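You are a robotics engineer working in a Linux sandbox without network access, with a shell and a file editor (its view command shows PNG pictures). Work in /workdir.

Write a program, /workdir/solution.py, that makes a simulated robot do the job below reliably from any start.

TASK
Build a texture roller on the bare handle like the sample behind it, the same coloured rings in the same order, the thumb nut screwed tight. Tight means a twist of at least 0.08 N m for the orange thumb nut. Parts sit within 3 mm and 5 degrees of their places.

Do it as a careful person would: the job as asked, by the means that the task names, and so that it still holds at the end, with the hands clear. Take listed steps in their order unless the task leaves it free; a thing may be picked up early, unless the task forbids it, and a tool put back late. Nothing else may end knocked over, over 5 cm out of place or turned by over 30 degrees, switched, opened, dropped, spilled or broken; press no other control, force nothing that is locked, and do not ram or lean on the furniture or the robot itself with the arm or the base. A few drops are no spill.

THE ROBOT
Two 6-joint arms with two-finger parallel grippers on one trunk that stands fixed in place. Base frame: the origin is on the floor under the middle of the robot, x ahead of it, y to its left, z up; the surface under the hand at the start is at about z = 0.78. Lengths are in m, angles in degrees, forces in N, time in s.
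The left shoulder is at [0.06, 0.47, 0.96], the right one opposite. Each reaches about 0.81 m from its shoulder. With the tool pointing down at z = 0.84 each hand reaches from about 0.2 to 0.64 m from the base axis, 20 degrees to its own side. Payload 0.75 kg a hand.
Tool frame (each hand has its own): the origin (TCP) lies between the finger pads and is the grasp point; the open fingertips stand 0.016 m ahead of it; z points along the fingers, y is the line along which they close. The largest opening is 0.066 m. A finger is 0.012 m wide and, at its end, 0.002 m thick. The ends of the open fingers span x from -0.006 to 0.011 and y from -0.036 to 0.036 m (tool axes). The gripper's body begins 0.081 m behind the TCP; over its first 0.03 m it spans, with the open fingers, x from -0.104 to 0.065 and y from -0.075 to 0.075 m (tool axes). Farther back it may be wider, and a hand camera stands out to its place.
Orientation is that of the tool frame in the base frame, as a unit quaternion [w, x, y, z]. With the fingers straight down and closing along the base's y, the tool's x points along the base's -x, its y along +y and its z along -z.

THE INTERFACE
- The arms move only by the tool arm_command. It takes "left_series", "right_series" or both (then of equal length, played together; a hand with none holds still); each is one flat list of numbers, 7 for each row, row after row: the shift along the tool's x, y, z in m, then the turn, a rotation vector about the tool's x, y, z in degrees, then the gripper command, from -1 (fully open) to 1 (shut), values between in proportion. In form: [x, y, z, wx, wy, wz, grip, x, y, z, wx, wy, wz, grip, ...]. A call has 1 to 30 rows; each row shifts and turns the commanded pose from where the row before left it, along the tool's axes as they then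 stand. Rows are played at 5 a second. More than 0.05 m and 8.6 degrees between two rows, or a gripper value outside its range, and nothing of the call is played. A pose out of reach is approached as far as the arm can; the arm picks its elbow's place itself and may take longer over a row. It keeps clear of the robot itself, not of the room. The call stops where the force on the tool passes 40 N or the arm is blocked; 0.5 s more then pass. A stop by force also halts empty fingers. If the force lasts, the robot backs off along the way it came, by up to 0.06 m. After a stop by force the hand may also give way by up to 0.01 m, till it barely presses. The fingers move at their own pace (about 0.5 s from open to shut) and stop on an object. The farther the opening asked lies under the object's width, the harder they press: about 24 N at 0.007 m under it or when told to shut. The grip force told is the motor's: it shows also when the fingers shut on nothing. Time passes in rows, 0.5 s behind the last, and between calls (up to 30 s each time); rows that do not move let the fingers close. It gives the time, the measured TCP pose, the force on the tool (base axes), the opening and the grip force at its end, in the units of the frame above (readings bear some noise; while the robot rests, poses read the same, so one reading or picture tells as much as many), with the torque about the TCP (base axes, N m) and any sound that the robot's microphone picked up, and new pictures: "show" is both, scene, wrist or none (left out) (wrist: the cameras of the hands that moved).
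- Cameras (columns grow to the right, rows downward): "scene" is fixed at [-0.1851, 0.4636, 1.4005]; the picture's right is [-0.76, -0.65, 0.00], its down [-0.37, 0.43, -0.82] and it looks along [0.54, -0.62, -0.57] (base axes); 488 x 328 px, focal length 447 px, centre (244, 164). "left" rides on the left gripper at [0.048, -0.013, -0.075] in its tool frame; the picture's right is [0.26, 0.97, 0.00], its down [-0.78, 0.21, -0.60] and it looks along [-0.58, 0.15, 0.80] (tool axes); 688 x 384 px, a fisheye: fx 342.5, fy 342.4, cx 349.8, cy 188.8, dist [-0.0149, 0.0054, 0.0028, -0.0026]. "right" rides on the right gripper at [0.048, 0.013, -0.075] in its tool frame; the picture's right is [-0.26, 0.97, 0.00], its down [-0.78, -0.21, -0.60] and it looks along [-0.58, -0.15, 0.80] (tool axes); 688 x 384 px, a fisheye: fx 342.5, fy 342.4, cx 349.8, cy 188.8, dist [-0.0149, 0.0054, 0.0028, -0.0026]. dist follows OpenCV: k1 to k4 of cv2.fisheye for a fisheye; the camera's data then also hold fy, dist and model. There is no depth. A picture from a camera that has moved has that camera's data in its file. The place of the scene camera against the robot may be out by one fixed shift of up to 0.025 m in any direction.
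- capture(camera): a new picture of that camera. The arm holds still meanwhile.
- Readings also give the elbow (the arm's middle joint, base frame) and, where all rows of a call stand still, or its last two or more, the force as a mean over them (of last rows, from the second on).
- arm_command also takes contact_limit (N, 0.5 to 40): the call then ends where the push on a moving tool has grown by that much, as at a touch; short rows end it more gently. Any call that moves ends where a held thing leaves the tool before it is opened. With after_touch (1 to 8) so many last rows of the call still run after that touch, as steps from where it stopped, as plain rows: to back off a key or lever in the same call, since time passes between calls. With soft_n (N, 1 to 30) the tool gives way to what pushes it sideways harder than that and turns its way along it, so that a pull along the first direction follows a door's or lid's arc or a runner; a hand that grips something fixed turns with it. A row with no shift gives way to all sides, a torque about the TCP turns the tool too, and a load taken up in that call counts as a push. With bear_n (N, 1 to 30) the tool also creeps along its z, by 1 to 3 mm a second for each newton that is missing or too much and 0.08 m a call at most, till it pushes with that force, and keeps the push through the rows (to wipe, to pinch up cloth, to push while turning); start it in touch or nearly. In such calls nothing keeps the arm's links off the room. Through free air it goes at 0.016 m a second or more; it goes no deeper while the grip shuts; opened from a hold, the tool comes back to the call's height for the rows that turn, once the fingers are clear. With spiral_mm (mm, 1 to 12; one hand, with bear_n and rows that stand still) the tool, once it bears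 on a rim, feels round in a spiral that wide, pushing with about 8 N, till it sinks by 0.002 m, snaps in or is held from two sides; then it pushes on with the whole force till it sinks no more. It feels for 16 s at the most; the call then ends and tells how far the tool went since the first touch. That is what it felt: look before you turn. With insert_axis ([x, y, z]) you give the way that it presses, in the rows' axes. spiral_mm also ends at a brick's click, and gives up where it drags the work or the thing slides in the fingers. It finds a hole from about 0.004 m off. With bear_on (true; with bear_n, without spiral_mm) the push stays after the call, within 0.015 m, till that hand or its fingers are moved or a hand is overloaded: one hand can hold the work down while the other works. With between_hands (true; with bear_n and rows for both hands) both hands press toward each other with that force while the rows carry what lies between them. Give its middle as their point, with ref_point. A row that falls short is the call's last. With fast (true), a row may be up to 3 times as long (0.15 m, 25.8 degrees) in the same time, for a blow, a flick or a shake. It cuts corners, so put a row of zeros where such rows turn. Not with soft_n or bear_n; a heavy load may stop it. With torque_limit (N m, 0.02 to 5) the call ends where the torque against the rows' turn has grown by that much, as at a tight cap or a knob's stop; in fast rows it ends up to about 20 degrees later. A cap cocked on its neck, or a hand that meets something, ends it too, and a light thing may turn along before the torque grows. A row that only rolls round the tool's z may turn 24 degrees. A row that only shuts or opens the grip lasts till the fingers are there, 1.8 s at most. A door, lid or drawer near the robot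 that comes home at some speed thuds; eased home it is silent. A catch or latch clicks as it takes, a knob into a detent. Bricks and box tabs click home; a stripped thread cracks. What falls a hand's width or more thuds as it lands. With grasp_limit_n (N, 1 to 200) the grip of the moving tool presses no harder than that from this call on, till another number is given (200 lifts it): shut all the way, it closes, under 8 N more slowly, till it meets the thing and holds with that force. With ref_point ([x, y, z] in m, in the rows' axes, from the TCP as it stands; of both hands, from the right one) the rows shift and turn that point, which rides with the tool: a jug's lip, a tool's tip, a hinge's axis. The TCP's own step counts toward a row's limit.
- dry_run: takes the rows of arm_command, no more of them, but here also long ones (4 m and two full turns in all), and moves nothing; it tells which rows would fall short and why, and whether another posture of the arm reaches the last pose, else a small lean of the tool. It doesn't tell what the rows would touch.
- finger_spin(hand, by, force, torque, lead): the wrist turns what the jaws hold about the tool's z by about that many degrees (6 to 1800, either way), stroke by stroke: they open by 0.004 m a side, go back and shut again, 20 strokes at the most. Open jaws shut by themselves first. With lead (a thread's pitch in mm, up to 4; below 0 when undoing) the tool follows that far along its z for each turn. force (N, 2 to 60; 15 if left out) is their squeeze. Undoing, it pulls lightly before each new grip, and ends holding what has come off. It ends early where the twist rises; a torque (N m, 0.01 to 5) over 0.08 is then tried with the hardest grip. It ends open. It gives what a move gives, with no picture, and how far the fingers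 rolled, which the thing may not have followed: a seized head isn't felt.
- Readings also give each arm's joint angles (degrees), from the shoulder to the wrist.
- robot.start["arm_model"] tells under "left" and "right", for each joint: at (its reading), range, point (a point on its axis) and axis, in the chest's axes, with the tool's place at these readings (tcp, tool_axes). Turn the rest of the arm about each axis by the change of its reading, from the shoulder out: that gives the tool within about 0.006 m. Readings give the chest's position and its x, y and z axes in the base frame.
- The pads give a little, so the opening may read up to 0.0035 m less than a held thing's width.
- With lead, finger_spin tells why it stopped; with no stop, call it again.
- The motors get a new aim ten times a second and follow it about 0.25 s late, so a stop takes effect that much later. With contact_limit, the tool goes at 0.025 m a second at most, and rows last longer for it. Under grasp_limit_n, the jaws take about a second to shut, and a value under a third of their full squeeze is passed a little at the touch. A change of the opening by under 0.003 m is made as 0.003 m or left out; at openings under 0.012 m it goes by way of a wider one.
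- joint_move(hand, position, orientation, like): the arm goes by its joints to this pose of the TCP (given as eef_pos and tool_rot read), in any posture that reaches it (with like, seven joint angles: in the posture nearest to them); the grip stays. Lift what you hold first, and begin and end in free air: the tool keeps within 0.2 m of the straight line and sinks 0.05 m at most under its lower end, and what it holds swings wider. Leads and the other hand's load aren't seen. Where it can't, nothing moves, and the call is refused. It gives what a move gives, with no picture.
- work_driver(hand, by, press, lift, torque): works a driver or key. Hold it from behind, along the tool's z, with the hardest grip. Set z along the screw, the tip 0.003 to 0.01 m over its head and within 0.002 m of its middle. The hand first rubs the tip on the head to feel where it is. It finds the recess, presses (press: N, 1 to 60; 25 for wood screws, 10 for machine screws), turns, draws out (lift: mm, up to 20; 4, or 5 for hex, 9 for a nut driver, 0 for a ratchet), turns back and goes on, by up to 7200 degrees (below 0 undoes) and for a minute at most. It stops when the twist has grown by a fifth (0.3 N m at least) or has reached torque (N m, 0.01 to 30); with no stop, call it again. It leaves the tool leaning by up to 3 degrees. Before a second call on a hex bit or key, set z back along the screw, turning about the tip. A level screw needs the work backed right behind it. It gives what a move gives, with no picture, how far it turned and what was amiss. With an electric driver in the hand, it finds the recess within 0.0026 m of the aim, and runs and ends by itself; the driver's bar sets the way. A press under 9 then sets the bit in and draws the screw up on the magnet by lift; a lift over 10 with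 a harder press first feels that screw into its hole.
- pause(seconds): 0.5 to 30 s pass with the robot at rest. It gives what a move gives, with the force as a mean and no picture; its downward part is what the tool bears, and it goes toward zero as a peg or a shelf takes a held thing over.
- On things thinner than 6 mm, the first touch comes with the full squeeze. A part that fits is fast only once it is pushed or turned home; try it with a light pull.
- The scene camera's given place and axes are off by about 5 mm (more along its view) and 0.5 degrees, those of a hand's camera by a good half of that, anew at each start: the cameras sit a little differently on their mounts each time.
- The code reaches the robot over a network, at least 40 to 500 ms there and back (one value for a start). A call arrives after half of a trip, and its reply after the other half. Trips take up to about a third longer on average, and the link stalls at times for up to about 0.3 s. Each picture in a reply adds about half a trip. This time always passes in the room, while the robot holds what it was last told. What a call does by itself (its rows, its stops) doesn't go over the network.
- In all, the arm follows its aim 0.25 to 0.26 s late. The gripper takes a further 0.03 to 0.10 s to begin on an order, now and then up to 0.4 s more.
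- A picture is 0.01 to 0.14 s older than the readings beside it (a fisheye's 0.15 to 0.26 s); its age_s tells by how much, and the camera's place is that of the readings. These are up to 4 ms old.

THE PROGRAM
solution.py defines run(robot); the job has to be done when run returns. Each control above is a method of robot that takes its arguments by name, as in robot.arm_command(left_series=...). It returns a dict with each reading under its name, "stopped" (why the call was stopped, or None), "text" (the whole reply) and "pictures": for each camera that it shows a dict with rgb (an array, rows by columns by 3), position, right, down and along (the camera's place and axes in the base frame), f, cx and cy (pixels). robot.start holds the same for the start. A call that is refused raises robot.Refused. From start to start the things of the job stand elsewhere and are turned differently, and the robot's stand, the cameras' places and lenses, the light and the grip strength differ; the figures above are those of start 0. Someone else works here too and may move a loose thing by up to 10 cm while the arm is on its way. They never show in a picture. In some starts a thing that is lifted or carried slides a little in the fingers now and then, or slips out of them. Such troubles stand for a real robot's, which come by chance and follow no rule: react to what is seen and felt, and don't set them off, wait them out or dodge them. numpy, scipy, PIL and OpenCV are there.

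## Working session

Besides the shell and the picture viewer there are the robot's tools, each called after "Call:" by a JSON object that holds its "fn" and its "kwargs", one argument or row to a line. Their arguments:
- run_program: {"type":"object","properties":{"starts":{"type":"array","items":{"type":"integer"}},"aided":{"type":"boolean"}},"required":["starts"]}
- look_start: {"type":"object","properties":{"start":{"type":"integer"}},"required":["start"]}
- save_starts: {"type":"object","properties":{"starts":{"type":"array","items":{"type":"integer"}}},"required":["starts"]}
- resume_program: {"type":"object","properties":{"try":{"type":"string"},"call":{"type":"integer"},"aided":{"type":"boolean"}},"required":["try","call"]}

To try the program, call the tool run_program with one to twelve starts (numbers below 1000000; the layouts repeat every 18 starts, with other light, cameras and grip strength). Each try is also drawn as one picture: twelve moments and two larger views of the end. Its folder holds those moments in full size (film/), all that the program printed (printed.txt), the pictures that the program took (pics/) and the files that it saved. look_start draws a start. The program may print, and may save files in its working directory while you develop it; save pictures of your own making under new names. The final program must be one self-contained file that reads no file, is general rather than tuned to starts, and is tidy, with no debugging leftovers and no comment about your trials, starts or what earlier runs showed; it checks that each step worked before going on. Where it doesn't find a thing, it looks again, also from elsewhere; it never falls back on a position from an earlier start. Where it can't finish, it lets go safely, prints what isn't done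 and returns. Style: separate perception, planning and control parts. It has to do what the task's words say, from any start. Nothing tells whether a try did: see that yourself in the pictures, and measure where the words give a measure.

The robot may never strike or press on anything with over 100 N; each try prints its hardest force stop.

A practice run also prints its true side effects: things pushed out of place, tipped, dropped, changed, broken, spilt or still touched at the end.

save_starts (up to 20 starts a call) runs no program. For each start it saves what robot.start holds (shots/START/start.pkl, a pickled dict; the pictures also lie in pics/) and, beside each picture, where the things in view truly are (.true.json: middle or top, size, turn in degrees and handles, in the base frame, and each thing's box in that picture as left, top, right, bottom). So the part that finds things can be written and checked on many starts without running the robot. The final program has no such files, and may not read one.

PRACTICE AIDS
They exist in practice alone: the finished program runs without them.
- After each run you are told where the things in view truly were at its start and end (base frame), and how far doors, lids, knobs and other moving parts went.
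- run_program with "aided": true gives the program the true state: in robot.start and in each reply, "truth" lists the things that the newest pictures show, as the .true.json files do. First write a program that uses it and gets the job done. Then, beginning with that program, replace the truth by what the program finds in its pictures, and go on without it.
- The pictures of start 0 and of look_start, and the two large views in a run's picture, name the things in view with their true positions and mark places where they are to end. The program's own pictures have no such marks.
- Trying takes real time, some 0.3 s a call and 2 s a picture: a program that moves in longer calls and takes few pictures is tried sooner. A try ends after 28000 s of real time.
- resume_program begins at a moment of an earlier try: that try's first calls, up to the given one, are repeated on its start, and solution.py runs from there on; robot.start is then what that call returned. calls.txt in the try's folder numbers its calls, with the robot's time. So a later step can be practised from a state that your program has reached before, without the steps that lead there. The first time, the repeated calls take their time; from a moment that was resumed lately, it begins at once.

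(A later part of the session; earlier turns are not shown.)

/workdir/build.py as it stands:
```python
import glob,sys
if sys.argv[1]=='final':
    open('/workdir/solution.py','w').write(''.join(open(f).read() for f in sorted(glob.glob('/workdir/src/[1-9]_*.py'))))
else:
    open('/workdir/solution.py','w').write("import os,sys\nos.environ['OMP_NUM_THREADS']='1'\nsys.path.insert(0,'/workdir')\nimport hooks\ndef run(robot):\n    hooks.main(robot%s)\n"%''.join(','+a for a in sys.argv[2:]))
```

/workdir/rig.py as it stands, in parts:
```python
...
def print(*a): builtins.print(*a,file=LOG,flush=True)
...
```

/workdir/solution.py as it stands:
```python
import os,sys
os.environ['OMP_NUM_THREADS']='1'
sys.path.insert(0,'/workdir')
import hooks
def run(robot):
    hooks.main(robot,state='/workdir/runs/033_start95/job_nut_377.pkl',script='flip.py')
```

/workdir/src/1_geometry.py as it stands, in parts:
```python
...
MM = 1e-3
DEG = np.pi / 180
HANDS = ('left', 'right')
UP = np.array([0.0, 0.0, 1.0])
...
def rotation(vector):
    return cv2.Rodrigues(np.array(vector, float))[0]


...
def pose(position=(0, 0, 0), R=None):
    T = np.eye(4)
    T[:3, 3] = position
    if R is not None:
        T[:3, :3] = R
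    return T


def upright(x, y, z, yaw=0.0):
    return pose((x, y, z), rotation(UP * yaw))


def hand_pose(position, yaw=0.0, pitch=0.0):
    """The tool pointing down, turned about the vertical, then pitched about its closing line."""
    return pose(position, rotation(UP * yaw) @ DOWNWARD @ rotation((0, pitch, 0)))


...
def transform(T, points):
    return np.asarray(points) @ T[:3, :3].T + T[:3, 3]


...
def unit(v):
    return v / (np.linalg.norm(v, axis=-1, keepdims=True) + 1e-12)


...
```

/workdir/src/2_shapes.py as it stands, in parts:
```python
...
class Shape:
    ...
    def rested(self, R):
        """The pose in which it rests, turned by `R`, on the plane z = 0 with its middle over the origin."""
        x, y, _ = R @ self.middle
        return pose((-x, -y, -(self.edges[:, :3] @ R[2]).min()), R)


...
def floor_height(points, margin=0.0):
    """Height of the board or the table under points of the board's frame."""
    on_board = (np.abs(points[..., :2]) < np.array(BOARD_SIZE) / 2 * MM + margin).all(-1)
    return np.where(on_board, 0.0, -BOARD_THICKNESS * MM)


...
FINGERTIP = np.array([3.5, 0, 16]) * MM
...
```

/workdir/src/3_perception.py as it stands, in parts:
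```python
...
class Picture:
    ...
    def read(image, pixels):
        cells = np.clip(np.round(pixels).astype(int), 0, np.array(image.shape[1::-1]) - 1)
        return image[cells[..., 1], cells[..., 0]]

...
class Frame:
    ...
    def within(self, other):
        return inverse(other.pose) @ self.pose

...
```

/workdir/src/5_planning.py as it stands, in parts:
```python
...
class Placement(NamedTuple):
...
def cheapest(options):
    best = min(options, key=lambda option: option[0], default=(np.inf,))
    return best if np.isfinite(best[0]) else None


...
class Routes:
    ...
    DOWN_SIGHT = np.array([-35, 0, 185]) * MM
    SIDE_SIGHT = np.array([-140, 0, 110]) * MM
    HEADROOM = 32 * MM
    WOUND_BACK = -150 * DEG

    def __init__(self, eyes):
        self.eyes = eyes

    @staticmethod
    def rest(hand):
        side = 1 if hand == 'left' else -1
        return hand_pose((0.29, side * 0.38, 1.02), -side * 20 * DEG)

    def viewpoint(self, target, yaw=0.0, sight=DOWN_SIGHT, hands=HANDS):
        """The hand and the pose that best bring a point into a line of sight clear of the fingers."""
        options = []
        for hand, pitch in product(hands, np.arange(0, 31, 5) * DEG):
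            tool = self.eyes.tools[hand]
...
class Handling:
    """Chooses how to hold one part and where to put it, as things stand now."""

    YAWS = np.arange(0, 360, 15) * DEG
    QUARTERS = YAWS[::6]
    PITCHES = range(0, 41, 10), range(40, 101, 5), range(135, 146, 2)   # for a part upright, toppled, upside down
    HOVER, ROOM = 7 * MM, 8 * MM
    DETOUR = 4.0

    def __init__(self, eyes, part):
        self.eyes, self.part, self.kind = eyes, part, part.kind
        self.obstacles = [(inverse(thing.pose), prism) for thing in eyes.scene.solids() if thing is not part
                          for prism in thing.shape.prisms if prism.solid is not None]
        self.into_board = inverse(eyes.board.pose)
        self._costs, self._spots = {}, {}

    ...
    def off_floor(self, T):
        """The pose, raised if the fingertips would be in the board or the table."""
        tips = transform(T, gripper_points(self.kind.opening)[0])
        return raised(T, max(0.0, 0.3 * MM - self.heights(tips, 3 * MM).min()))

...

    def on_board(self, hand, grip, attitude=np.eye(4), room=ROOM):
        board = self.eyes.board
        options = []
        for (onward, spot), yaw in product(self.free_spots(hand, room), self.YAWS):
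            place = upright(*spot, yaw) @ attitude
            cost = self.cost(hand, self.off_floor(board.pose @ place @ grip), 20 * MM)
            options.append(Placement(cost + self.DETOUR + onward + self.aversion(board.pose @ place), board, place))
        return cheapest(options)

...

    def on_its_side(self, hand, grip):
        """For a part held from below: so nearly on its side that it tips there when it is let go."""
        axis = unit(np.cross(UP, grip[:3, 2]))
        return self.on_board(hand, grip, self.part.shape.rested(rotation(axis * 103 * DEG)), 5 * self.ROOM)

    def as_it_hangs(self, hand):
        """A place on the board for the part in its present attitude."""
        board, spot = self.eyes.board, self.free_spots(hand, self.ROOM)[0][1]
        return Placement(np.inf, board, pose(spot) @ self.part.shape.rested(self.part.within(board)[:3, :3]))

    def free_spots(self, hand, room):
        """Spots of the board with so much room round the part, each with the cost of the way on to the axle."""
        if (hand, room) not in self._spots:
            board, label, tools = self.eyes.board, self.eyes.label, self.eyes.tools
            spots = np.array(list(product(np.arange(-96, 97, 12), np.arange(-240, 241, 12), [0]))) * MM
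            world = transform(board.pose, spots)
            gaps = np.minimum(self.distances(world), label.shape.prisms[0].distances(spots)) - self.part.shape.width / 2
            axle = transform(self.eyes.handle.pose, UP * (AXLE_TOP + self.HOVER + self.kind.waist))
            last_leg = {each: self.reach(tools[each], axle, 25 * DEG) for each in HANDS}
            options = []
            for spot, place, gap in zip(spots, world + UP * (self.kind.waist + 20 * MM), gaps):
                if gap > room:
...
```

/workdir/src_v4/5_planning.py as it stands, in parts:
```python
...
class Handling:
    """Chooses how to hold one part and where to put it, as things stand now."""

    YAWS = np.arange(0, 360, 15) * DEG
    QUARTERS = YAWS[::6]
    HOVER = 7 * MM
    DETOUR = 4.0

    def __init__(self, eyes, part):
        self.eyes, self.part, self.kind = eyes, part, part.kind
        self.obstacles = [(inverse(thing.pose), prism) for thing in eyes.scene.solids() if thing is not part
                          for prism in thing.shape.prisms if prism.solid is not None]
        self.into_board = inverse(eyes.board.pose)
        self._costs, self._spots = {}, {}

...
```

```bash
cd /workdir; grep -n "def hand_pose" -A8 src/1_geometry.py; grep -n "def floor_height" -A8 src/2_shapes.py; grep -n "def rested" -A8 src/2_shapes.py
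python - <<'E'
from ed import sub
s=open('src/5_planning.py').read()
old=open('src_v4/5_planning.py').read()
a=s.index("    def on_board(");b=s.index("    @staticmethod\n    def reach")
a0=old.index("    def on_board(");b0=old.index("    @staticmethod\n    def reach")
s=s[:a]+old[a0:b0]+s[b:]
s=s.replace("    HOVER, ROOM = 7 * MM, 8 * MM\n","    HOVER = 7 * MM\n")
s=s.replace("    def as_it_hangs(",'''    def on_its_side(self, hand, grip):
        """For a part held from below: so nearly on its side that it tips there, and can then be taken by its top."""
        board, shape = self.eyes.board, self.part.shape
        attitude = shape.rested(rotation(unit(np.cross(UP, grip[:3, 2])) * 103 * DEG))
        spots = [transform(self.part.within(board), shape.middle)] + [spot for _, spot in self.free_spots(hand)]
        options = []
        for spot, yaw in product(spots, self.YAWS):
            place = upright(*spot[:2], floor_height(spot), yaw) @ attitude
            cost = self.cost(hand, self.off_floor(board.pose @ place @ grip), 20 * MM)
            if np.isfinite(cost):
                options.append(Placement(cost + self.retaking(board.pose @ place), board, place))
        return cheapest(options)

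    def retaking(self, T):
        """The least cost of coming slantwise at the top of a part that lies on its side."""
        middle, top = transform(T, self.part.shape.middle), np.arctan2(T[1, 2], T[0, 2])
        ways = hand_pose(middle, top, 40 * DEG), hand_pose(middle, top + np.pi, -40 * DEG)
        return min(self.cost(hand, way @ pose(UP * self.kind.bite - FINGERTIP), 20 * MM)
                   for hand, way in product(HANDS, ways))

    def as_it_hangs(''')
open('src/5_planning.py','w').write(s)
E
diff src/5_planning.py src_v4/5_planning.py; python - <<'E'
from dev import *
print(hand_pose((0,0,0),0,40*DEG))
E
```

```text
55:def hand_pose(position, yaw=0.0, pitch=0.0):
56-    """The tool pointing down, turned about the vertical, then pitched about its closing line."""
57-    return pose(position, rotation(UP * yaw) @ DOWNWARD @ rotation((0, pitch, 0)))
58-
59-
60-def raised(T, height):
61-    return pose(T[:3, 3] + UP * height, T[:3, :3])
62-
63-
208:def floor_height(points, margin=0.0):
209-    """Height of the board or the table under points of the board's frame."""
210-    on_board = (np.abs(points[..., :2]) < np.array(BOARD_SIZE) / 2 * MM + margin).all(-1)
211-    return np.where(on_board, 0.0, -BOARD_THICKNESS * MM)
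212-
213-
214-class Kind(NamedTuple):
215-    """What is known of a kind of loose part."""
216-    shapes: list
139:    def rested(self, R):
140-        """The pose in which it rests, turned by `R`, on the plane z = 0 with its middle over the origin."""
141-        x, y, _ = R @ self.middle
142-        return pose((-x, -y, -(self.edges[:, :3] @ R[2]).min()), R)
143-
144-
145-def square_teeth(root, tip):
146-    return [(0, root), (0.08, tip), (0.29, tip), (0.5, tip), (0.58, root), (0.79, root)]
147-
69c69
<         for hand, pitch in product(hands, np.arange(0, 31, 5) * DEG):
---
>         for hand, tilt in product(hands, np.arange(0, 31, 5) * DEG):
71c71
<             R = rotation(outward_axis(tool, target) * pitch) @ hand_pose(target, yaw)[:3, :3]
---
>             R = rotation(outward_axis(tool, target) * tilt) @ hand_pose(target, yaw)[:3, :3]
131d130
<     PITCHES = range(0, 41, 10), range(40, 101, 5), range(135, 146, 2)   # for a part upright, toppled, upside down
184c183
<         pitches = self.PITCHES[round(tilt(part.pose) / (90 * DEG))]
---
>         pitches = np.arange(0, 41, 10) if lean(part.pose) < 45 * DEG else np.arange(40, 101, 5)
186c185
<         for pitch, sign, yaw, hand in product(np.radians(pitches), (1, -1), yaws, HANDS):
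---
>         for pitch, sign, yaw, hand in product(pitches * DEG, (1, -1), yaws, HANDS):
206,207d204
<         if tilt(grip) < 73 * DEG:
<             return self.on_its_side(hand, grip)
230,249d226
<     def on_its_side(self, hand, grip):
<         """For a part held from below: so nearly on its side that it tips there, and can then be taken by its top."""
<         board, shape = self.eyes.board, self.part.shape
<         attitude = shape.rested(rotation(unit(np.cross(UP, grip[:3, 2])) * 103 * DEG))
<         spots = [transform(self.part.within(board), shape.middle)] + [spot for _, spot in self.free_spots(hand)]
<         options = []
<         for spot, yaw in product(spots, self.YAWS):
<             place = upright(*spot[:2], floor_height(spot), yaw) @ attitude
<             cost = self.cost(hand, self.off_floor(board.pose @ place @ grip), 20 * MM)
<             if np.isfinite(cost):
<                 options.append(Placement(cost + self.retaking(board.pose @ place), board, place))
<         return cheapest(options)
< 
<     def retaking(self, T):
<         """The least cost of coming slantwise at the top of a part that lies on its side."""
<         middle, top = transform(T, self.part.shape.middle), np.arctan2(T[1, 2], T[0, 2])
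<         ways = hand_pose(middle, top, 40 * DEG), hand_pose(middle, top + np.pi, -40 * DEG)
<         return min(self.cost(hand, way @ pose(UP * self.kind.bite - FINGERTIP), 20 * MM)
<                    for hand, way in product(HANDS, ways))
< 
278,279c255,256
<         return min(stretch(tool, pose(position, rotation(axis * pitch) @ DOWNWARD) @ pose(-FINGERTIP * UP))
<                    for pitch in np.arange(0, most + DEG, 12 * DEG))
---
>         return min(stretch(tool, pose(position, rotation(axis * tilt) @ DOWNWARD) @ pose(-FINGERTIP * UP))
>                    for tilt in np.arange(0, most + DEG, 12 * DEG))
[[-0.77  0.   -0.64  0.  ]
 [ 0.    1.    0.    0.  ]
 [ 0.64  0.   -0.77  0.  ]
 [ 0.    0.    0.    1.  ]]
```

Call:
{"fn": "resume_program", "kwargs": {
  "try": "033_start95",
  "call": 391,
  "aided": true
}}

```text
start 95: the program ran to its end; ended at 1003 s after 170 calls; force stops 0; side effects: none; picture: runs/037_start95/film.png
truly, at the start (base frame, m): square core middle [0.555, -0.304, 0.813], turned -44.0 degrees; blue texture ring middle [0.518, 0.253, 0.795], turned -90.0 degrees; yellow texture ring middle [0.596, 0.173, 0.795], turned -90.0 degrees; red texture ring middle [0.44, 0.253, 0.795], turned -90.0 degrees; green texture ring middle [0.44, 0.173, 0.795], turned -90.0 degrees; black texture ring middle [0.596, 0.253, 0.795], turned -90.0 degrees; white end disc middle [0.568, -0.207, 0.799], turned -90.0 degrees; steel washer middle [0.473, -0.143, 0.798], turned -90.0 degrees; orange thumb nut middle [0.424, -0.33, 0.787], turned -137.0 degrees; bare roller handle middle [0.468, -0.003, 0.84], turned -90.0 degrees; purple texture ring middle [0.518, 0.173, 0.795], turned -90.0 degrees; roller board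 middle [0.518, 0.025, 0.79], turned -90.0 degrees; sample roller middle [0.596, 0.001, 0.842], turned -90.0 degrees; black marker middle [0.703, -0.248, 0.788], turned -137.0 degrees; ochre paint tube cap middle [0.763, -0.19, 0.799], turned 118.0 degrees; white paper scrap middle [0.754, -0.146, 0.78], its own corners [[0.72, -0.142, 0.78], [0.728, -0.206, 0.78], [0.783, -0.13, 0.78], [0.783, -0.103, 0.78]], 100% lying open
truly, at the end (base frame, m): blue texture ring middle [0.467, 0.065, 0.818], turned -139.0 degrees; yellow texture ring middle [0.467, 0.065, 0.83], turned -139.0 degrees; red texture ring middle [0.467, 0.065, 0.842], turned -49.0 degrees; green texture ring middle [0.467, 0.065, 0.854], turned -139.0 degrees; black texture ring middle [0.467, 0.065, 0.866], turned -139.0 degrees; white end disc middle [0.467, 0.065, 0.875], turned -123.0 degrees; orange thumb nut middle [0.467, 0.065, 0.888], turned 139.0 degrees; purple texture ring middle [0.517, 0.172, 0.795], turned -91.0 degrees
409 Trying again, as the nut is no longer where it was.
0.25661490987754876
547 end cpu 46
```

```bash
cd /workdir; ./lg 037_start95 383 480 " (take|deliver|thread_on|mount|stock|rolled|turned|bear) " | head -70
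```

```text
383 watch True nut[board] [-128.4 -333.4] z6.1 yaw180 tilt178.0 b0.81 fix0.65 TRUE [-130 -332] z[-9 5] yaw6.0 tilt180
383 pick nut
383 hold 16.2 right [398 -301 800] yaw151 lean35 -> 10.9 board [-132 -328 6] yaw9 lean77 tool [388 -289 800] yaw122 lean40
384 travel right [398 -301 845] yaw151 lean35
386 watch True nut[board] [-126.3 -333 ] z6.5 yaw1 tilt178.9 b0.89 fix0.59 TRUE [-130 -332] z[-9 5] yaw6.0 tilt180
386 hold 17.4 right [401 -301 800] yaw152 lean38 -> 10.9 board [-130 -327 6] yaw-171 lean77 tool [390 -289 800] yaw122 lean40
388 watch True nut[board] [-125.5 -333.4] z6.3 yaw-180 tilt179.3 b0.90 fix0.63 TRUE [-130 -332] z[-9 5] yaw6.0 tilt180
390 settled 2 [-1.9 0 4.5] q[14 36 94 20 83 -151]
395 settled 4 [1.4 -0 -0.6] q[14 38 93 20 80 -152]
396 shut 24.6
396 set_down nut [-129 -328 6] yaw7 lean77
396 travel right [391 -291 825] yaw119 lean39
399 watch True nut[right] [-119.7 -332.7] z27.4 yaw-174 tilt103.3 inhand[-4.9 -0.4 13 ] b1.06 fix0.76 TRUE [-122 -332] z[9 48] yaw11.0 tilt102
400 settled 1 [1.4 -0.8 3.7] q[48 27 111 -47 65 -47]
405 settled 4 [-1.1 -1 -0.5] q[49 29 112 -48 63 -45]
406 pick nut
406 hold 20.2 right [397 -305 805] yaw121 lean38 -> 13.5 handle [0 0 98] yaw60 lean0 tool [462 63 896] yaw-88 lean65
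406 travel right [397 -305 850] yaw121 lean38
409 watch False nut unknown b0.00 fix0.64 TRUE [-111 -322] z[-14 22] yaw26.0 tilt90
409 PRINT Trying again, as the nut is no longer where it was.
409 search nut
409 travel right [356 -295 973] yaw0 lean0
413 find True nut[board] [-108.9 -323.7] z3.5 yaw-61 tilt90.8 b0.89 TRUE [-111 -322] z[-14 22] yaw26.0 tilt90
413 confirm nut 0.8
413 travel right [387 -316 977] yaw35 lean0
415 watch True nut[board] [-108.9 -323.4] z3.1 yaw-65 tilt92.3 b0.81 fix0.66 TRUE [-111 -322] z[-14 22] yaw26.0 tilt90
415 pick nut
415 hold 15.9 right [410 -285 804] yaw-64 lean37 -> 9.3 handle [0 0 98] yaw90 lean0 tool [462 64 898] yaw-88 lean55
416 travel right [410 -285 849] yaw-64 lean37
418 watch True nut[board] [-109.7 -323.5] z2.5 yaw-48 tilt92.6 b0.86 fix0.00 TRUE [-111 -322] z[-14 22] yaw26.0 tilt90
418 hold 18.8 right [414 -294 803] yaw116 lean38 -> 9.3 handle [0 0 98] yaw-90 lean0 tool [462 64 898] yaw-88 lean55
418 travel right [414 -294 848] yaw116 lean38
421 watch True nut[board] [-109.9 -322.6] z4.4 yaw93 tilt89.0 b0.91 fix0.59 TRUE [-111 -322] z[-14 22] yaw26.0 tilt90
421 hold 14.4 right [413 -292 806] yaw118 lean34 -> 9.3 handle [0 0 98] yaw-90 lean0 tool [462 64 898] yaw-88 lean55
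423 watch True nut[board] [-109.8 -322.5] z4.7 yaw31 tilt89.7 b0.99 fix0.60 TRUE [-111 -322] z[-14 22] yaw26.0 tilt90
423 settled 0 [0.2 -0.1 4.7] q[12 26 107 32 64 -130]
426 settled 2 [-0.2 -0.2 0.2] q[12 30 107 33 61 -132]
427 shut 24.4
427 travel right [462 63 923] yaw-84 lean56
430 watch True nut[right] [-45.6 40.6] z125.6 yaw-90 tilt1.2 axle[4.6 0.2] inhand[-1.8 -0.1 17 ] b1.01 fix0.69 TRUE [-45 41] z[125 140] yaw139.0 tilt2
432 settled 1 [0.1 0.1 0.9] q[42 48 60 55 48 92]
433 watch True nut[right] [-49.2 40 ] z109.9 yaw-90 tilt0.4 axle[0.8 -0.4] inhand[-1.8 -0 17 ] b1.07 fix0.69 TRUE [-50 41] z[109 123] yaw139.0 tilt0
443 settled 10 [0.5 0.7 0.5] q[42 49 61 57 47 90]
444 watch True nut[right] [-49.6 39.8] z99.1 yaw-90 tilt0.7 axle[0.3 -0.7] inhand[-1.7 -0 16.5] b1.06 fix0.67 TRUE [-49 41] z[98 112] yaw139.0 tilt0
447 watch True nut[handle] [-49.6 39.9] z99.1 yaw-0 tilt1.1 axle[0.2 -0.9] b1.09 fix0.66 TRUE [-50 41] z[98 112] yaw139.0 tilt0
447 MOUNTED nut[handle] [-49.6 39.9] z99.1 yaw-0 tilt1.1 axle[0.2 -0.9] TRUE [-50 41] z[98 112] yaw139.0 tilt0 cpu 37
447 screw_down nut
448 travel left [461 76 937] yaw105 lean0
451 watch True nut[handle] [-49.3 39.9] z99.2 yaw-0 tilt0.5 axle[0.3 -0.5] b0.94 fix0.66 TRUE [-50 41] z[98 112] yaw139.0 tilt0
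453 watch True nut[handle] [-49.4 39.9] z98.6 yaw-1 tilt0.5 axle[0.2 -0.3] b0.96 fix0.68 TRUE [-50 41] z[98 112] yaw139.0 tilt0
460 settled 7 [0.4 -0.3 -0.9] q[47 51 38 -3 87 150]
461 shut 24.6
467 watch True nut[handle] [-50.1 39.6] z98.2 yaw0 tilt0.5 axle[0.3 -0.6] b1.01 fix0.69 TRUE [-50 41] z[97 111] yaw-157.0 tilt0
470 settled 3 [-0.1 0.7 -2.8] q[47 51 39 -3 87 150]
471 shut 24.4
477 watch True nut[handle] [-50.4 39.6] z97.0 yaw1 tilt0.2 axle[-0.1 -0.7] b0.92 fix0.67 TRUE [-50 41] z[97 111] yaw-96.0 tilt0
480 settled 3 [0.6 0 0.3] q[47 51 39 -2 87 150]
```

```bash
cd /workdir; python build.py dev "drop='nut'" "share=(0.05,.7)"
```

```text
(no output)
```

Call:
{"fn": "run_program", "kwargs": {
  "starts": [100,101,102,103,104,105,106,107],
  "aided": true
}}

```text
start 100: the program ran to its end; ended at 814 s after 456 calls; force stops 0; side effects: none; picture: runs/038_start100/film.png
truly, at the start (base frame, m): square core middle [0.386, -0.005, 0.822], turned -65.0 degrees; blue texture ring middle [0.368, 0.203, 0.795], turned -90.0 degrees; yellow texture ring middle [0.446, 0.123, 0.795], turned -90.0 degrees; red texture ring middle [0.29, 0.203, 0.795], turned -90.0 degrees; green texture ring middle [0.29, 0.123, 0.795], turned -90.0 degrees; black texture ring middle [0.446, 0.203, 0.795], turned -90.0 degrees; white end disc middle [0.418, -0.257, 0.799], turned -90.0 degrees; steel washer middle [0.323, -0.193, 0.798], turned -90.0 degrees; orange thumb nut middle [0.341, -0.338, 0.787], turned -159.0 degrees; bare roller handle middle [0.318, -0.053, 0.84], turned -90.0 degrees; sample roller middle [0.446, -0.049, 0.842], turned -90.0 degrees; purple texture ring middle [0.368, 0.123, 0.795], turned -90.0 degrees; roller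 board middle [0.368, -0.025, 0.79], turned -90.0 degrees; black marker middle [0.553, -0.298, 0.788], turned -137.0 degrees; ochre paint tube cap middle [0.613, -0.24, 0.799], turned 118.0 degrees; white paper scrap middle [0.604, -0.196, 0.78], its own corners [[0.57, -0.191, 0.78], [0.578, -0.256, 0.78], [0.633, -0.18, 0.78], [0.633, -0.153, 0.78]], 100% lying open
truly, at the end (base frame, m): blue texture ring middle [0.316, 0.014, 0.818], turned -153.0 degrees; yellow texture ring middle [0.316, 0.014, 0.83], turned -153.0 degrees; red texture ring middle [0.316, 0.014, 0.842], turned -63.0 degrees; green texture ring middle [0.316, 0.014, 0.854], turned -153.0 degrees; black texture ring middle [0.316, 0.014, 0.866], turned -153.0 degrees; white end disc middle [0.316, 0.015, 0.875], turned -90.0 degrees; orange thumb nut middle [0.317, 0.014, 0.888], turned -68.0 degrees; purple texture ring middle [0.367, 0.122, 0.795], turned -90.0 degrees; black marker middle [0.553, -0.298, 0.788], turned -137.0 degrees; bare roller handle middle [0.316, -0.053, 0.84], turned -90.0 degrees; ochre paint tube cap middle [0.613, -0.24, 0.799], turned 118.0 degrees; white paper scrap middle [0.604, -0.196, 0.78], its own corners [[0.57, -0.191, 0.78], [0.578, -0.256, 0.78], [0.633, -0.18, 0.78], [0.633, -0.153, 0.78]], 100% lying open; roller board middle [0.366, -0.026, 0.79], turned -90.0 degrees; sample roller middle [0.444, -0.05, 0.842], turned -90.0 degrees; paint palette middle [0.675, -0.353, 0.788], turned -89.0 degrees
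319 Trying again, as practice drop.
319 The nut has slipped out of the fingers.
453 The roller is built (blue, yellow, red, green, black); the nut took a twist of 0.23 N m.
456 end cpu 70

start 101: the program ran to its end; ended at 1163 s after 626 calls; force stops 0; side effects: none; picture: runs/038_start101/film.png
truly, at the start (base frame, m): square core middle [0.416, -0.095, 0.822], turned -98.0 degrees; blue texture ring middle [0.518, 0.353, 0.795], turned -90.0 degrees; yellow texture ring middle [0.596, 0.273, 0.795], turned -90.0 degrees; red texture ring middle [0.44, 0.353, 0.795], turned -90.0 degrees; green texture ring middle [0.44, 0.273, 0.795], turned -90.0 degrees; black texture ring middle [0.596, 0.353, 0.795], turned -90.0 degrees; white end disc middle [0.568, -0.107, 0.799], turned -90.0 degrees; steel washer middle [0.473, -0.043, 0.798], turned -90.0 degrees; orange thumb nut middle [0.465, -0.235, 0.787], turned -71.0 degrees; bare roller handle middle [0.468, 0.097, 0.84], turned -90.0 degrees; roller board middle [0.518, 0.125, 0.79], turned -90.0 degrees; purple texture ring middle [0.518, 0.273, 0.795], turned -90.0 degrees; sample roller middle [0.596, 0.101, 0.842], turned -90.0 degrees; black ink pad lid middle [0.743, 0.026, 0.794], turned -138.0 degrees
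truly, at the end (base frame, m): blue texture ring middle [0.468, 0.165, 0.818], turned -117.0 degrees; yellow texture ring middle [0.468, 0.165, 0.83], turned -117.0 degrees; red texture ring middle [0.468, 0.165, 0.842], turned -117.0 degrees; green texture ring middle [0.468, 0.165, 0.854], turned -28.0 degrees; black texture ring middle [0.468, 0.165, 0.866], turned -118.0 degrees; white end disc middle [0.467, 0.165, 0.875], turned -103.0 degrees; orange thumb nut middle [0.467, 0.165, 0.888], turned 75.0 degrees; purple texture ring middle [0.518, 0.273, 0.795], turned -90.0 degrees; bare roller handle middle [0.467, 0.098, 0.84], turned -91.0 degrees; roller board middle [0.517, 0.125, 0.79], turned -90.0 degrees; sample roller middle [0.595, 0.1, 0.842], turned -90.0 degrees
206 Trying again, as the green has moved.
428 Trying again, as practice drop.
428 The nut has slipped out of the fingers.
623 The roller is built (blue, yellow, red, green, black); the nut took a twist of 0.34 N m.
626 end cpu 147

start 102: the program ran to its end; ended at 1070 s after 543 calls; force stops 0; side effects: none; picture: runs/038_start102/film.png
truly, at the start (base frame, m): square core middle [0.392, -0.309, 0.793], turned -88.0 degrees; blue texture ring middle [0.468, 0.253, 0.795], turned -90.0 degrees; yellow texture ring middle [0.546, 0.173, 0.795], turned -90.0 degrees; red texture ring middle [0.39, 0.253, 0.795], turned -90.0 degrees; green texture ring middle [0.39, 0.173, 0.795], turned -90.0 degrees; black texture ring middle [0.546, 0.253, 0.795], turned -90.0 degrees; white end disc middle [0.518, -0.207, 0.799], turned -90.0 degrees; steel washer middle [0.423, -0.143, 0.798], turned -90.0 degrees; orange thumb nut middle [0.423, -0.207, 0.796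], turned -90.0 degrees; bare roller handle middle [0.418, -0.003, 0.84], turned -90.0 degrees; roller board middle [0.468, 0.025, 0.79], turned -90.0 degrees; sample roller middle [0.546, 0.001, 0.842], turned -90.0 degrees; purple texture ring middle [0.468, 0.173, 0.795], turned -90.0 degrees; black marker middle [0.653, -0.248, 0.788], turned -137.0 degrees; black ink pad lid middle [0.693, -0.074, 0.794], turned -138.0 degrees; black ink pad middle [0.693, -0.074, 0.787], turned -138.0 degrees
truly, at the end (base frame, m): blue texture ring middle [0.417, 0.064, 0.818], turned 179.0 degrees; yellow texture ring middle [0.417, 0.064, 0.83], turned 179.0 degrees; red texture ring middle [0.417, 0.064, 0.842], turned -91.0 degrees; green texture ring middle [0.417, 0.064, 0.854], turned 179.0 degrees; black texture ring middle [0.417, 0.064, 0.866], turned 179.0 degrees; white end disc middle [0.417, 0.064, 0.875], turned -179.0 degrees; orange thumb nut middle [0.417, 0.064, 0.888], turned 75.0 degrees; purple texture ring middle [0.467, 0.172, 0.795], turned -90.0 degrees
357 Trying again, as practice drop.
357 The nut has slipped out of the fingers.
540 The roller is built (blue, yellow, red, green, black); the nut took a twist of 0.27 N m.
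543 end cpu 109

start 103: the program ran to its end; ended at 1022 s after 556 calls; force stops 0; side effects: none; picture: runs/038_start103/film.png
truly, at the start (base frame, m): square core middle [0.353, -0.067, 0.822], turned 92.0 degrees; blue texture ring middle [0.468, 0.303, 0.795], turned -90.0 degrees; yellow texture ring middle [0.546, 0.223, 0.795], turned -90.0 degrees; red texture ring middle [0.39, 0.303, 0.795], turned -90.0 degrees; green texture ring middle [0.39, 0.223, 0.795], turned -90.0 degrees; black texture ring middle [0.546, 0.303, 0.795], turned -90.0 degrees; white end disc middle [0.518, -0.157, 0.799], turned -90.0 degrees; steel washer middle [0.423, -0.093, 0.798], turned -90.0 degrees; orange thumb nut middle [0.527, -0.227, 0.787], turned 23.0 degrees; bare roller handle middle [0.418, 0.047, 0.84], turned -90.0 degrees; purple texture ring middle [0.468, 0.223, 0.795], turned -90.0 degrees; roller board middle [0.468, 0.075, 0.79], turned -90.0 degrees; sample roller middle [0.546, 0.051, 0.842], turned -90.0 degrees; black marker middle [0.653, -0.198, 0.788], turned -137.0 degrees; ochre paint tube cap middle [0.713, -0.14, 0.799], turned 118.0 degrees; white paper scrap middle [0.704, -0.096, 0.78], its own corners [[0.67, -0.091, 0.78], [0.678, -0.156, 0.78], [0.733, -0.08, 0.78], [0.733, -0.053, 0.78]], 100% lying open
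truly, at the end (base frame, m): blue texture ring middle [0.417, 0.115, 0.818], turned -137.0 degrees; yellow texture ring middle [0.417, 0.115, 0.83], turned -137.0 degrees; red texture ring middle [0.417, 0.115, 0.842], turned -137.0 degrees; green texture ring middle [0.417, 0.115, 0.854], turned -137.0 degrees; black texture ring middle [0.417, 0.115, 0.866], turned -137.0 degrees; white end disc middle [0.418, 0.115, 0.875], turned -137.0 degrees; orange thumb nut middle [0.418, 0.115, 0.888], turned -3.0 degrees; purple texture ring middle [0.468, 0.222, 0.795], turned -90.0 degrees; bare roller handle middle [0.417, 0.047, 0.84], turned -91.0 degrees; roller board middle [0.467, 0.074, 0.79], turned -90.0 degrees; sample roller middle [0.545, 0.05, 0.842], turned -90.0 degrees
378 Trying again, as practice drop.
378 The nut has slipped out of the fingers.
553 The roller is built (blue, yellow, red, green, black); the nut took a twist of 0.28 N m.
556 end cpu 127

start 104: the program ran to its end; ended at 951 s after 526 calls; force stops 0; side effects: none; picture: runs/038_start104/film.png
truly, at the start (base frame, m): square core middle [0.524, 0.003, 0.822], turned -127.0 degrees; blue texture ring middle [0.518, 0.253, 0.795], turned -90.0 degrees; yellow texture ring middle [0.596, 0.173, 0.795], turned -90.0 degrees; red texture ring middle [0.44, 0.253, 0.795], turned -90.0 degrees; green texture ring middle [0.44, 0.173, 0.795], turned -90.0 degrees; black texture ring middle [0.596, 0.253, 0.795], turned -90.0 degrees; white end disc middle [0.568, -0.207, 0.799], turned -90.0 degrees; steel washer middle [0.473, -0.143, 0.798], turned -90.0 degrees; orange thumb nut middle [0.484, -0.244, 0.796], turned -126.0 degrees; bare roller handle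 middle [0.468, -0.003, 0.84], turned -90.0 degrees; roller board middle [0.518, 0.025, 0.79], turned -90.0 degrees
truly, at the end (base frame, m): blue texture ring middle [0.465, 0.065, 0.818], turned -135.0 degrees; yellow texture ring middle [0.465, 0.065, 0.83], turned -135.0 degrees; red texture ring middle [0.465, 0.065, 0.842], turned -135.0 degrees; green texture ring middle [0.465, 0.065, 0.854], turned -136.0 degrees; black texture ring middle [0.465, 0.065, 0.866], turned -136.0 degrees; white end disc middle [0.466, 0.064, 0.875], turned -91.0 degrees; steel washer middle [0.466, 0.064, 0.879], turned -150.0 degrees; orange thumb nut middle [0.209, 0.033, 0.053], turned 125.0 degrees; purple texture ring middle [0.517, 0.172, 0.795], turned -90.0 degrees
339 Trying again, as practice drop.
339 The nut has slipped out of the fingers.
359 Trying again, as the fingers missed the nut.
364 Trying again, as the nut has moved.
371 Trying again, as the nut looks different from each side.
451 Trying again, as the right arm was stopped: stopped in row 1 (right hand): the held thing left the tool; the commanded pose is now the measured one.
451 The nut has slipped out of the fingers.
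525 Giving up, as the nut is nowhere in sight. Not done: put on the nut, tighten the nut.
526 end cpu 172

start 105: the program ran to its end; ended at 985 s after 555 calls; force stops 0; side effects: none; picture: runs/038_start105/film.png
truly, at the start (base frame, m): square core middle [0.552, -0.083, 0.822], turned 142.0 degrees; blue texture ring middle [0.468, 0.303, 0.795], turned -90.0 degrees; yellow texture ring middle [0.546, 0.223, 0.795], turned -90.0 degrees; red texture ring middle [0.39, 0.303, 0.795], turned -90.0 degrees; green texture ring middle [0.39, 0.223, 0.795], turned -90.0 degrees; black texture ring middle [0.546, 0.303, 0.795], turned -90.0 degrees; white end disc middle [0.518, -0.157, 0.799], turned -90.0 degrees; steel washer middle [0.423, -0.093, 0.798], turned -90.0 degrees; orange thumb nut middle [0.423, -0.157, 0.796], turned -90.0 degrees; bare roller handle middle [0.418, 0.047, 0.84], turned -90.0 degrees; roller board middle [0.468, 0.075, 0.79], turned -90.0 degrees; purple texture ring middle [0.468, 0.223, 0.795], turned -90.0 degrees; sample roller middle [0.546, 0.051, 0.842], turned -90.0 degrees; black marker middle [0.653, -0.198, 0.788], turned -137.0 degrees; black ink pad lid middle [0.693, -0.024, 0.794], turned -138.0 degrees; ochre paint tube cap middle [0.713, -0.14, 0.799], turned 118.0 degrees
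truly, at the end (base frame, m): blue texture ring middle [0.417, 0.115, 0.818], turned -139.0 degrees; yellow texture ring middle [0.417, 0.115, 0.83], turned -139.0 degrees; red texture ring middle [0.417, 0.115, 0.842], turned -139.0 degrees; green texture ring middle [0.418, 0.115, 0.854], turned -139.0 degrees; black texture ring middle [0.418, 0.115, 0.866], turned -139.0 degrees; white end disc middle [0.418, 0.115, 0.875], turned -152.0 degrees; orange thumb nut middle [0.418, 0.115, 0.888], turned -69.0 degrees; purple texture ring middle [0.468, 0.223, 0.795], turned -90.0 degrees; bare roller handle middle [0.417, 0.048, 0.84], turned -90.0 degrees; roller board middle [0.468, 0.075, 0.79], turned -90.0 degrees; sample roller middle [0.546, 0.051, 0.842], turned -90.0 degrees
354 Trying again, as practice drop.
354 The nut has slipped out of the fingers.
403 Trying again, as the nut has not gone over the axle.
553 The roller is built (blue, yellow, red, green, black); the nut took a twist of 0.23 N m.
555 end cpu 98

start 106: the program ran to its end; ended at 799 s after 510 calls; force stops 0; side effects: none; picture: runs/038_start106/film.png
truly, at the start (base frame, m): square core middle [0.253, -0.143, 0.822], turned 116.0 degrees; blue texture ring middle [0.368, 0.303, 0.795], turned -90.0 degrees; yellow texture ring middle [0.446, 0.223, 0.795], turned -90.0 degrees; red texture ring middle [0.29, 0.303, 0.795], turned -90.0 degrees; green texture ring middle [0.29, 0.223, 0.795], turned -90.0 degrees; black texture ring middle [0.446, 0.303, 0.795], turned -90.0 degrees; white end disc middle [0.418, -0.157, 0.799], turned -90.0 degrees; steel washer middle [0.323, -0.093, 0.798], turned -90.0 degrees; orange thumb nut middle [0.394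, -0.221, 0.787], turned -51.0 degrees; bare roller handle middle [0.318, 0.047, 0.84], turned -90.0 degrees; sample roller middle [0.446, 0.051, 0.842], turned -90.0 degrees; roller board middle [0.368, 0.075, 0.79], turned -90.0 degrees; purple texture ring middle [0.368, 0.223, 0.795], turned -90.0 degrees; black marker middle [0.553, -0.198, 0.788], turned -137.0 degrees; black ink pad lid middle [0.593, -0.024, 0.794], turned -138.0 degrees; black ink pad middle [0.593, -0.024, 0.787], turned -138.0 degrees
truly, at the end (base frame, m): blue texture ring middle [0.317, 0.118, 0.818], turned -153.0 degrees; yellow texture ring middle [0.317, 0.118, 0.83], turned -153.0 degrees; red texture ring middle [0.317, 0.117, 0.842], turned -153.0 degrees; green texture ring middle [0.317, 0.117, 0.854], turned -153.0 degrees; black texture ring middle [0.317, 0.117, 0.866], turned -153.0 degrees; white end disc middle [0.317, 0.117, 0.875], turned 107.0 degrees; orange thumb nut middle [0.317, 0.117, 0.888], turned 117.0 degrees; purple texture ring middle [0.368, 0.225, 0.795], turned -90.0 degrees; sample roller middle [0.445, 0.053, 0.842], turned -90.0 degrees; black marker middle [0.553, -0.198, 0.788], turned -137.0 degrees; roller board middle [0.367, 0.077, 0.79], turned -90.0 degrees; bare roller handle middle [0.317, 0.05, 0.84], turned -91.0 degrees; sponge middle [0.64, 0.285, 0.796]
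304 Trying again, as practice drop.
304 The nut has slipped out of the fingers.
507 The roller is built (blue, yellow, red, green, black); the nut took a twist of 0.27 N m.
510 end cpu 120

start 107: the program ran to its end; ended at 704 s after 436 calls; force stops 0; side effects: none; picture: runs/038_start107/film.png
truly, at the start (base frame, m): square core middle [0.487, -0.005, 0.822], turned -91.0 degrees; blue texture ring middle [0.468, 0.203, 0.795], turned -90.0 degrees; yellow texture ring middle [0.546, 0.123, 0.795], turned -90.0 degrees; red texture ring middle [0.39, 0.203, 0.795], turned -90.0 degrees; green texture ring middle [0.39, 0.123, 0.795], turned -90.0 degrees; black texture ring middle [0.546, 0.203, 0.795], turned -90.0 degrees; white end disc middle [0.518, -0.257, 0.799], turned -90.0 degrees; steel washer middle [0.423, -0.193, 0.798], turned -90.0 degrees; orange thumb nut middle [0.496, -0.345, 0.787], turned -7.0 degrees; purple texture ring middle [0.468, 0.123, 0.795], turned -90.0 degrees; bare roller handle middle [0.418, -0.053, 0.84], turned -90.0 degrees; roller board middle [0.468, -0.025, 0.79], turned -90.0 degrees; sample roller middle [0.546, -0.049, 0.842], turned -90.0 degrees; black marker middle [0.653, -0.298, 0.788], turned -137.0 degrees
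truly, at the end (base frame, m): blue texture ring middle [0.417, 0.014, 0.818], turned -63.0 degrees; yellow texture ring middle [0.417, 0.015, 0.83], turned -63.0 degrees; red texture ring middle [0.417, 0.015, 0.842], turned -153.0 degrees; green texture ring middle [0.417, 0.015, 0.854], turned -153.0 degrees; black texture ring middle [0.416, 0.015, 0.866], turned -63.0 degrees; white end disc middle [0.416, 0.014, 0.875], turned -90.0 degrees; orange thumb nut middle [0.416, 0.015, 0.888], turned 62.0 degrees; purple texture ring middle [0.467, 0.122, 0.795], turned -90.0 degrees; bare roller handle middle [0.416, -0.053, 0.84], turned -90.0 degrees; black marker middle [0.653, -0.298, 0.788], turned -137.0 degrees
55 Trying again, as the blue is no longer where it was.
308 Trying again, as practice drop.
308 The nut has slipped out of the fingers.
433 The roller is built (blue, yellow, red, green, black); the nut took a twist of 0.27 N m.
436 end cpu 94
```

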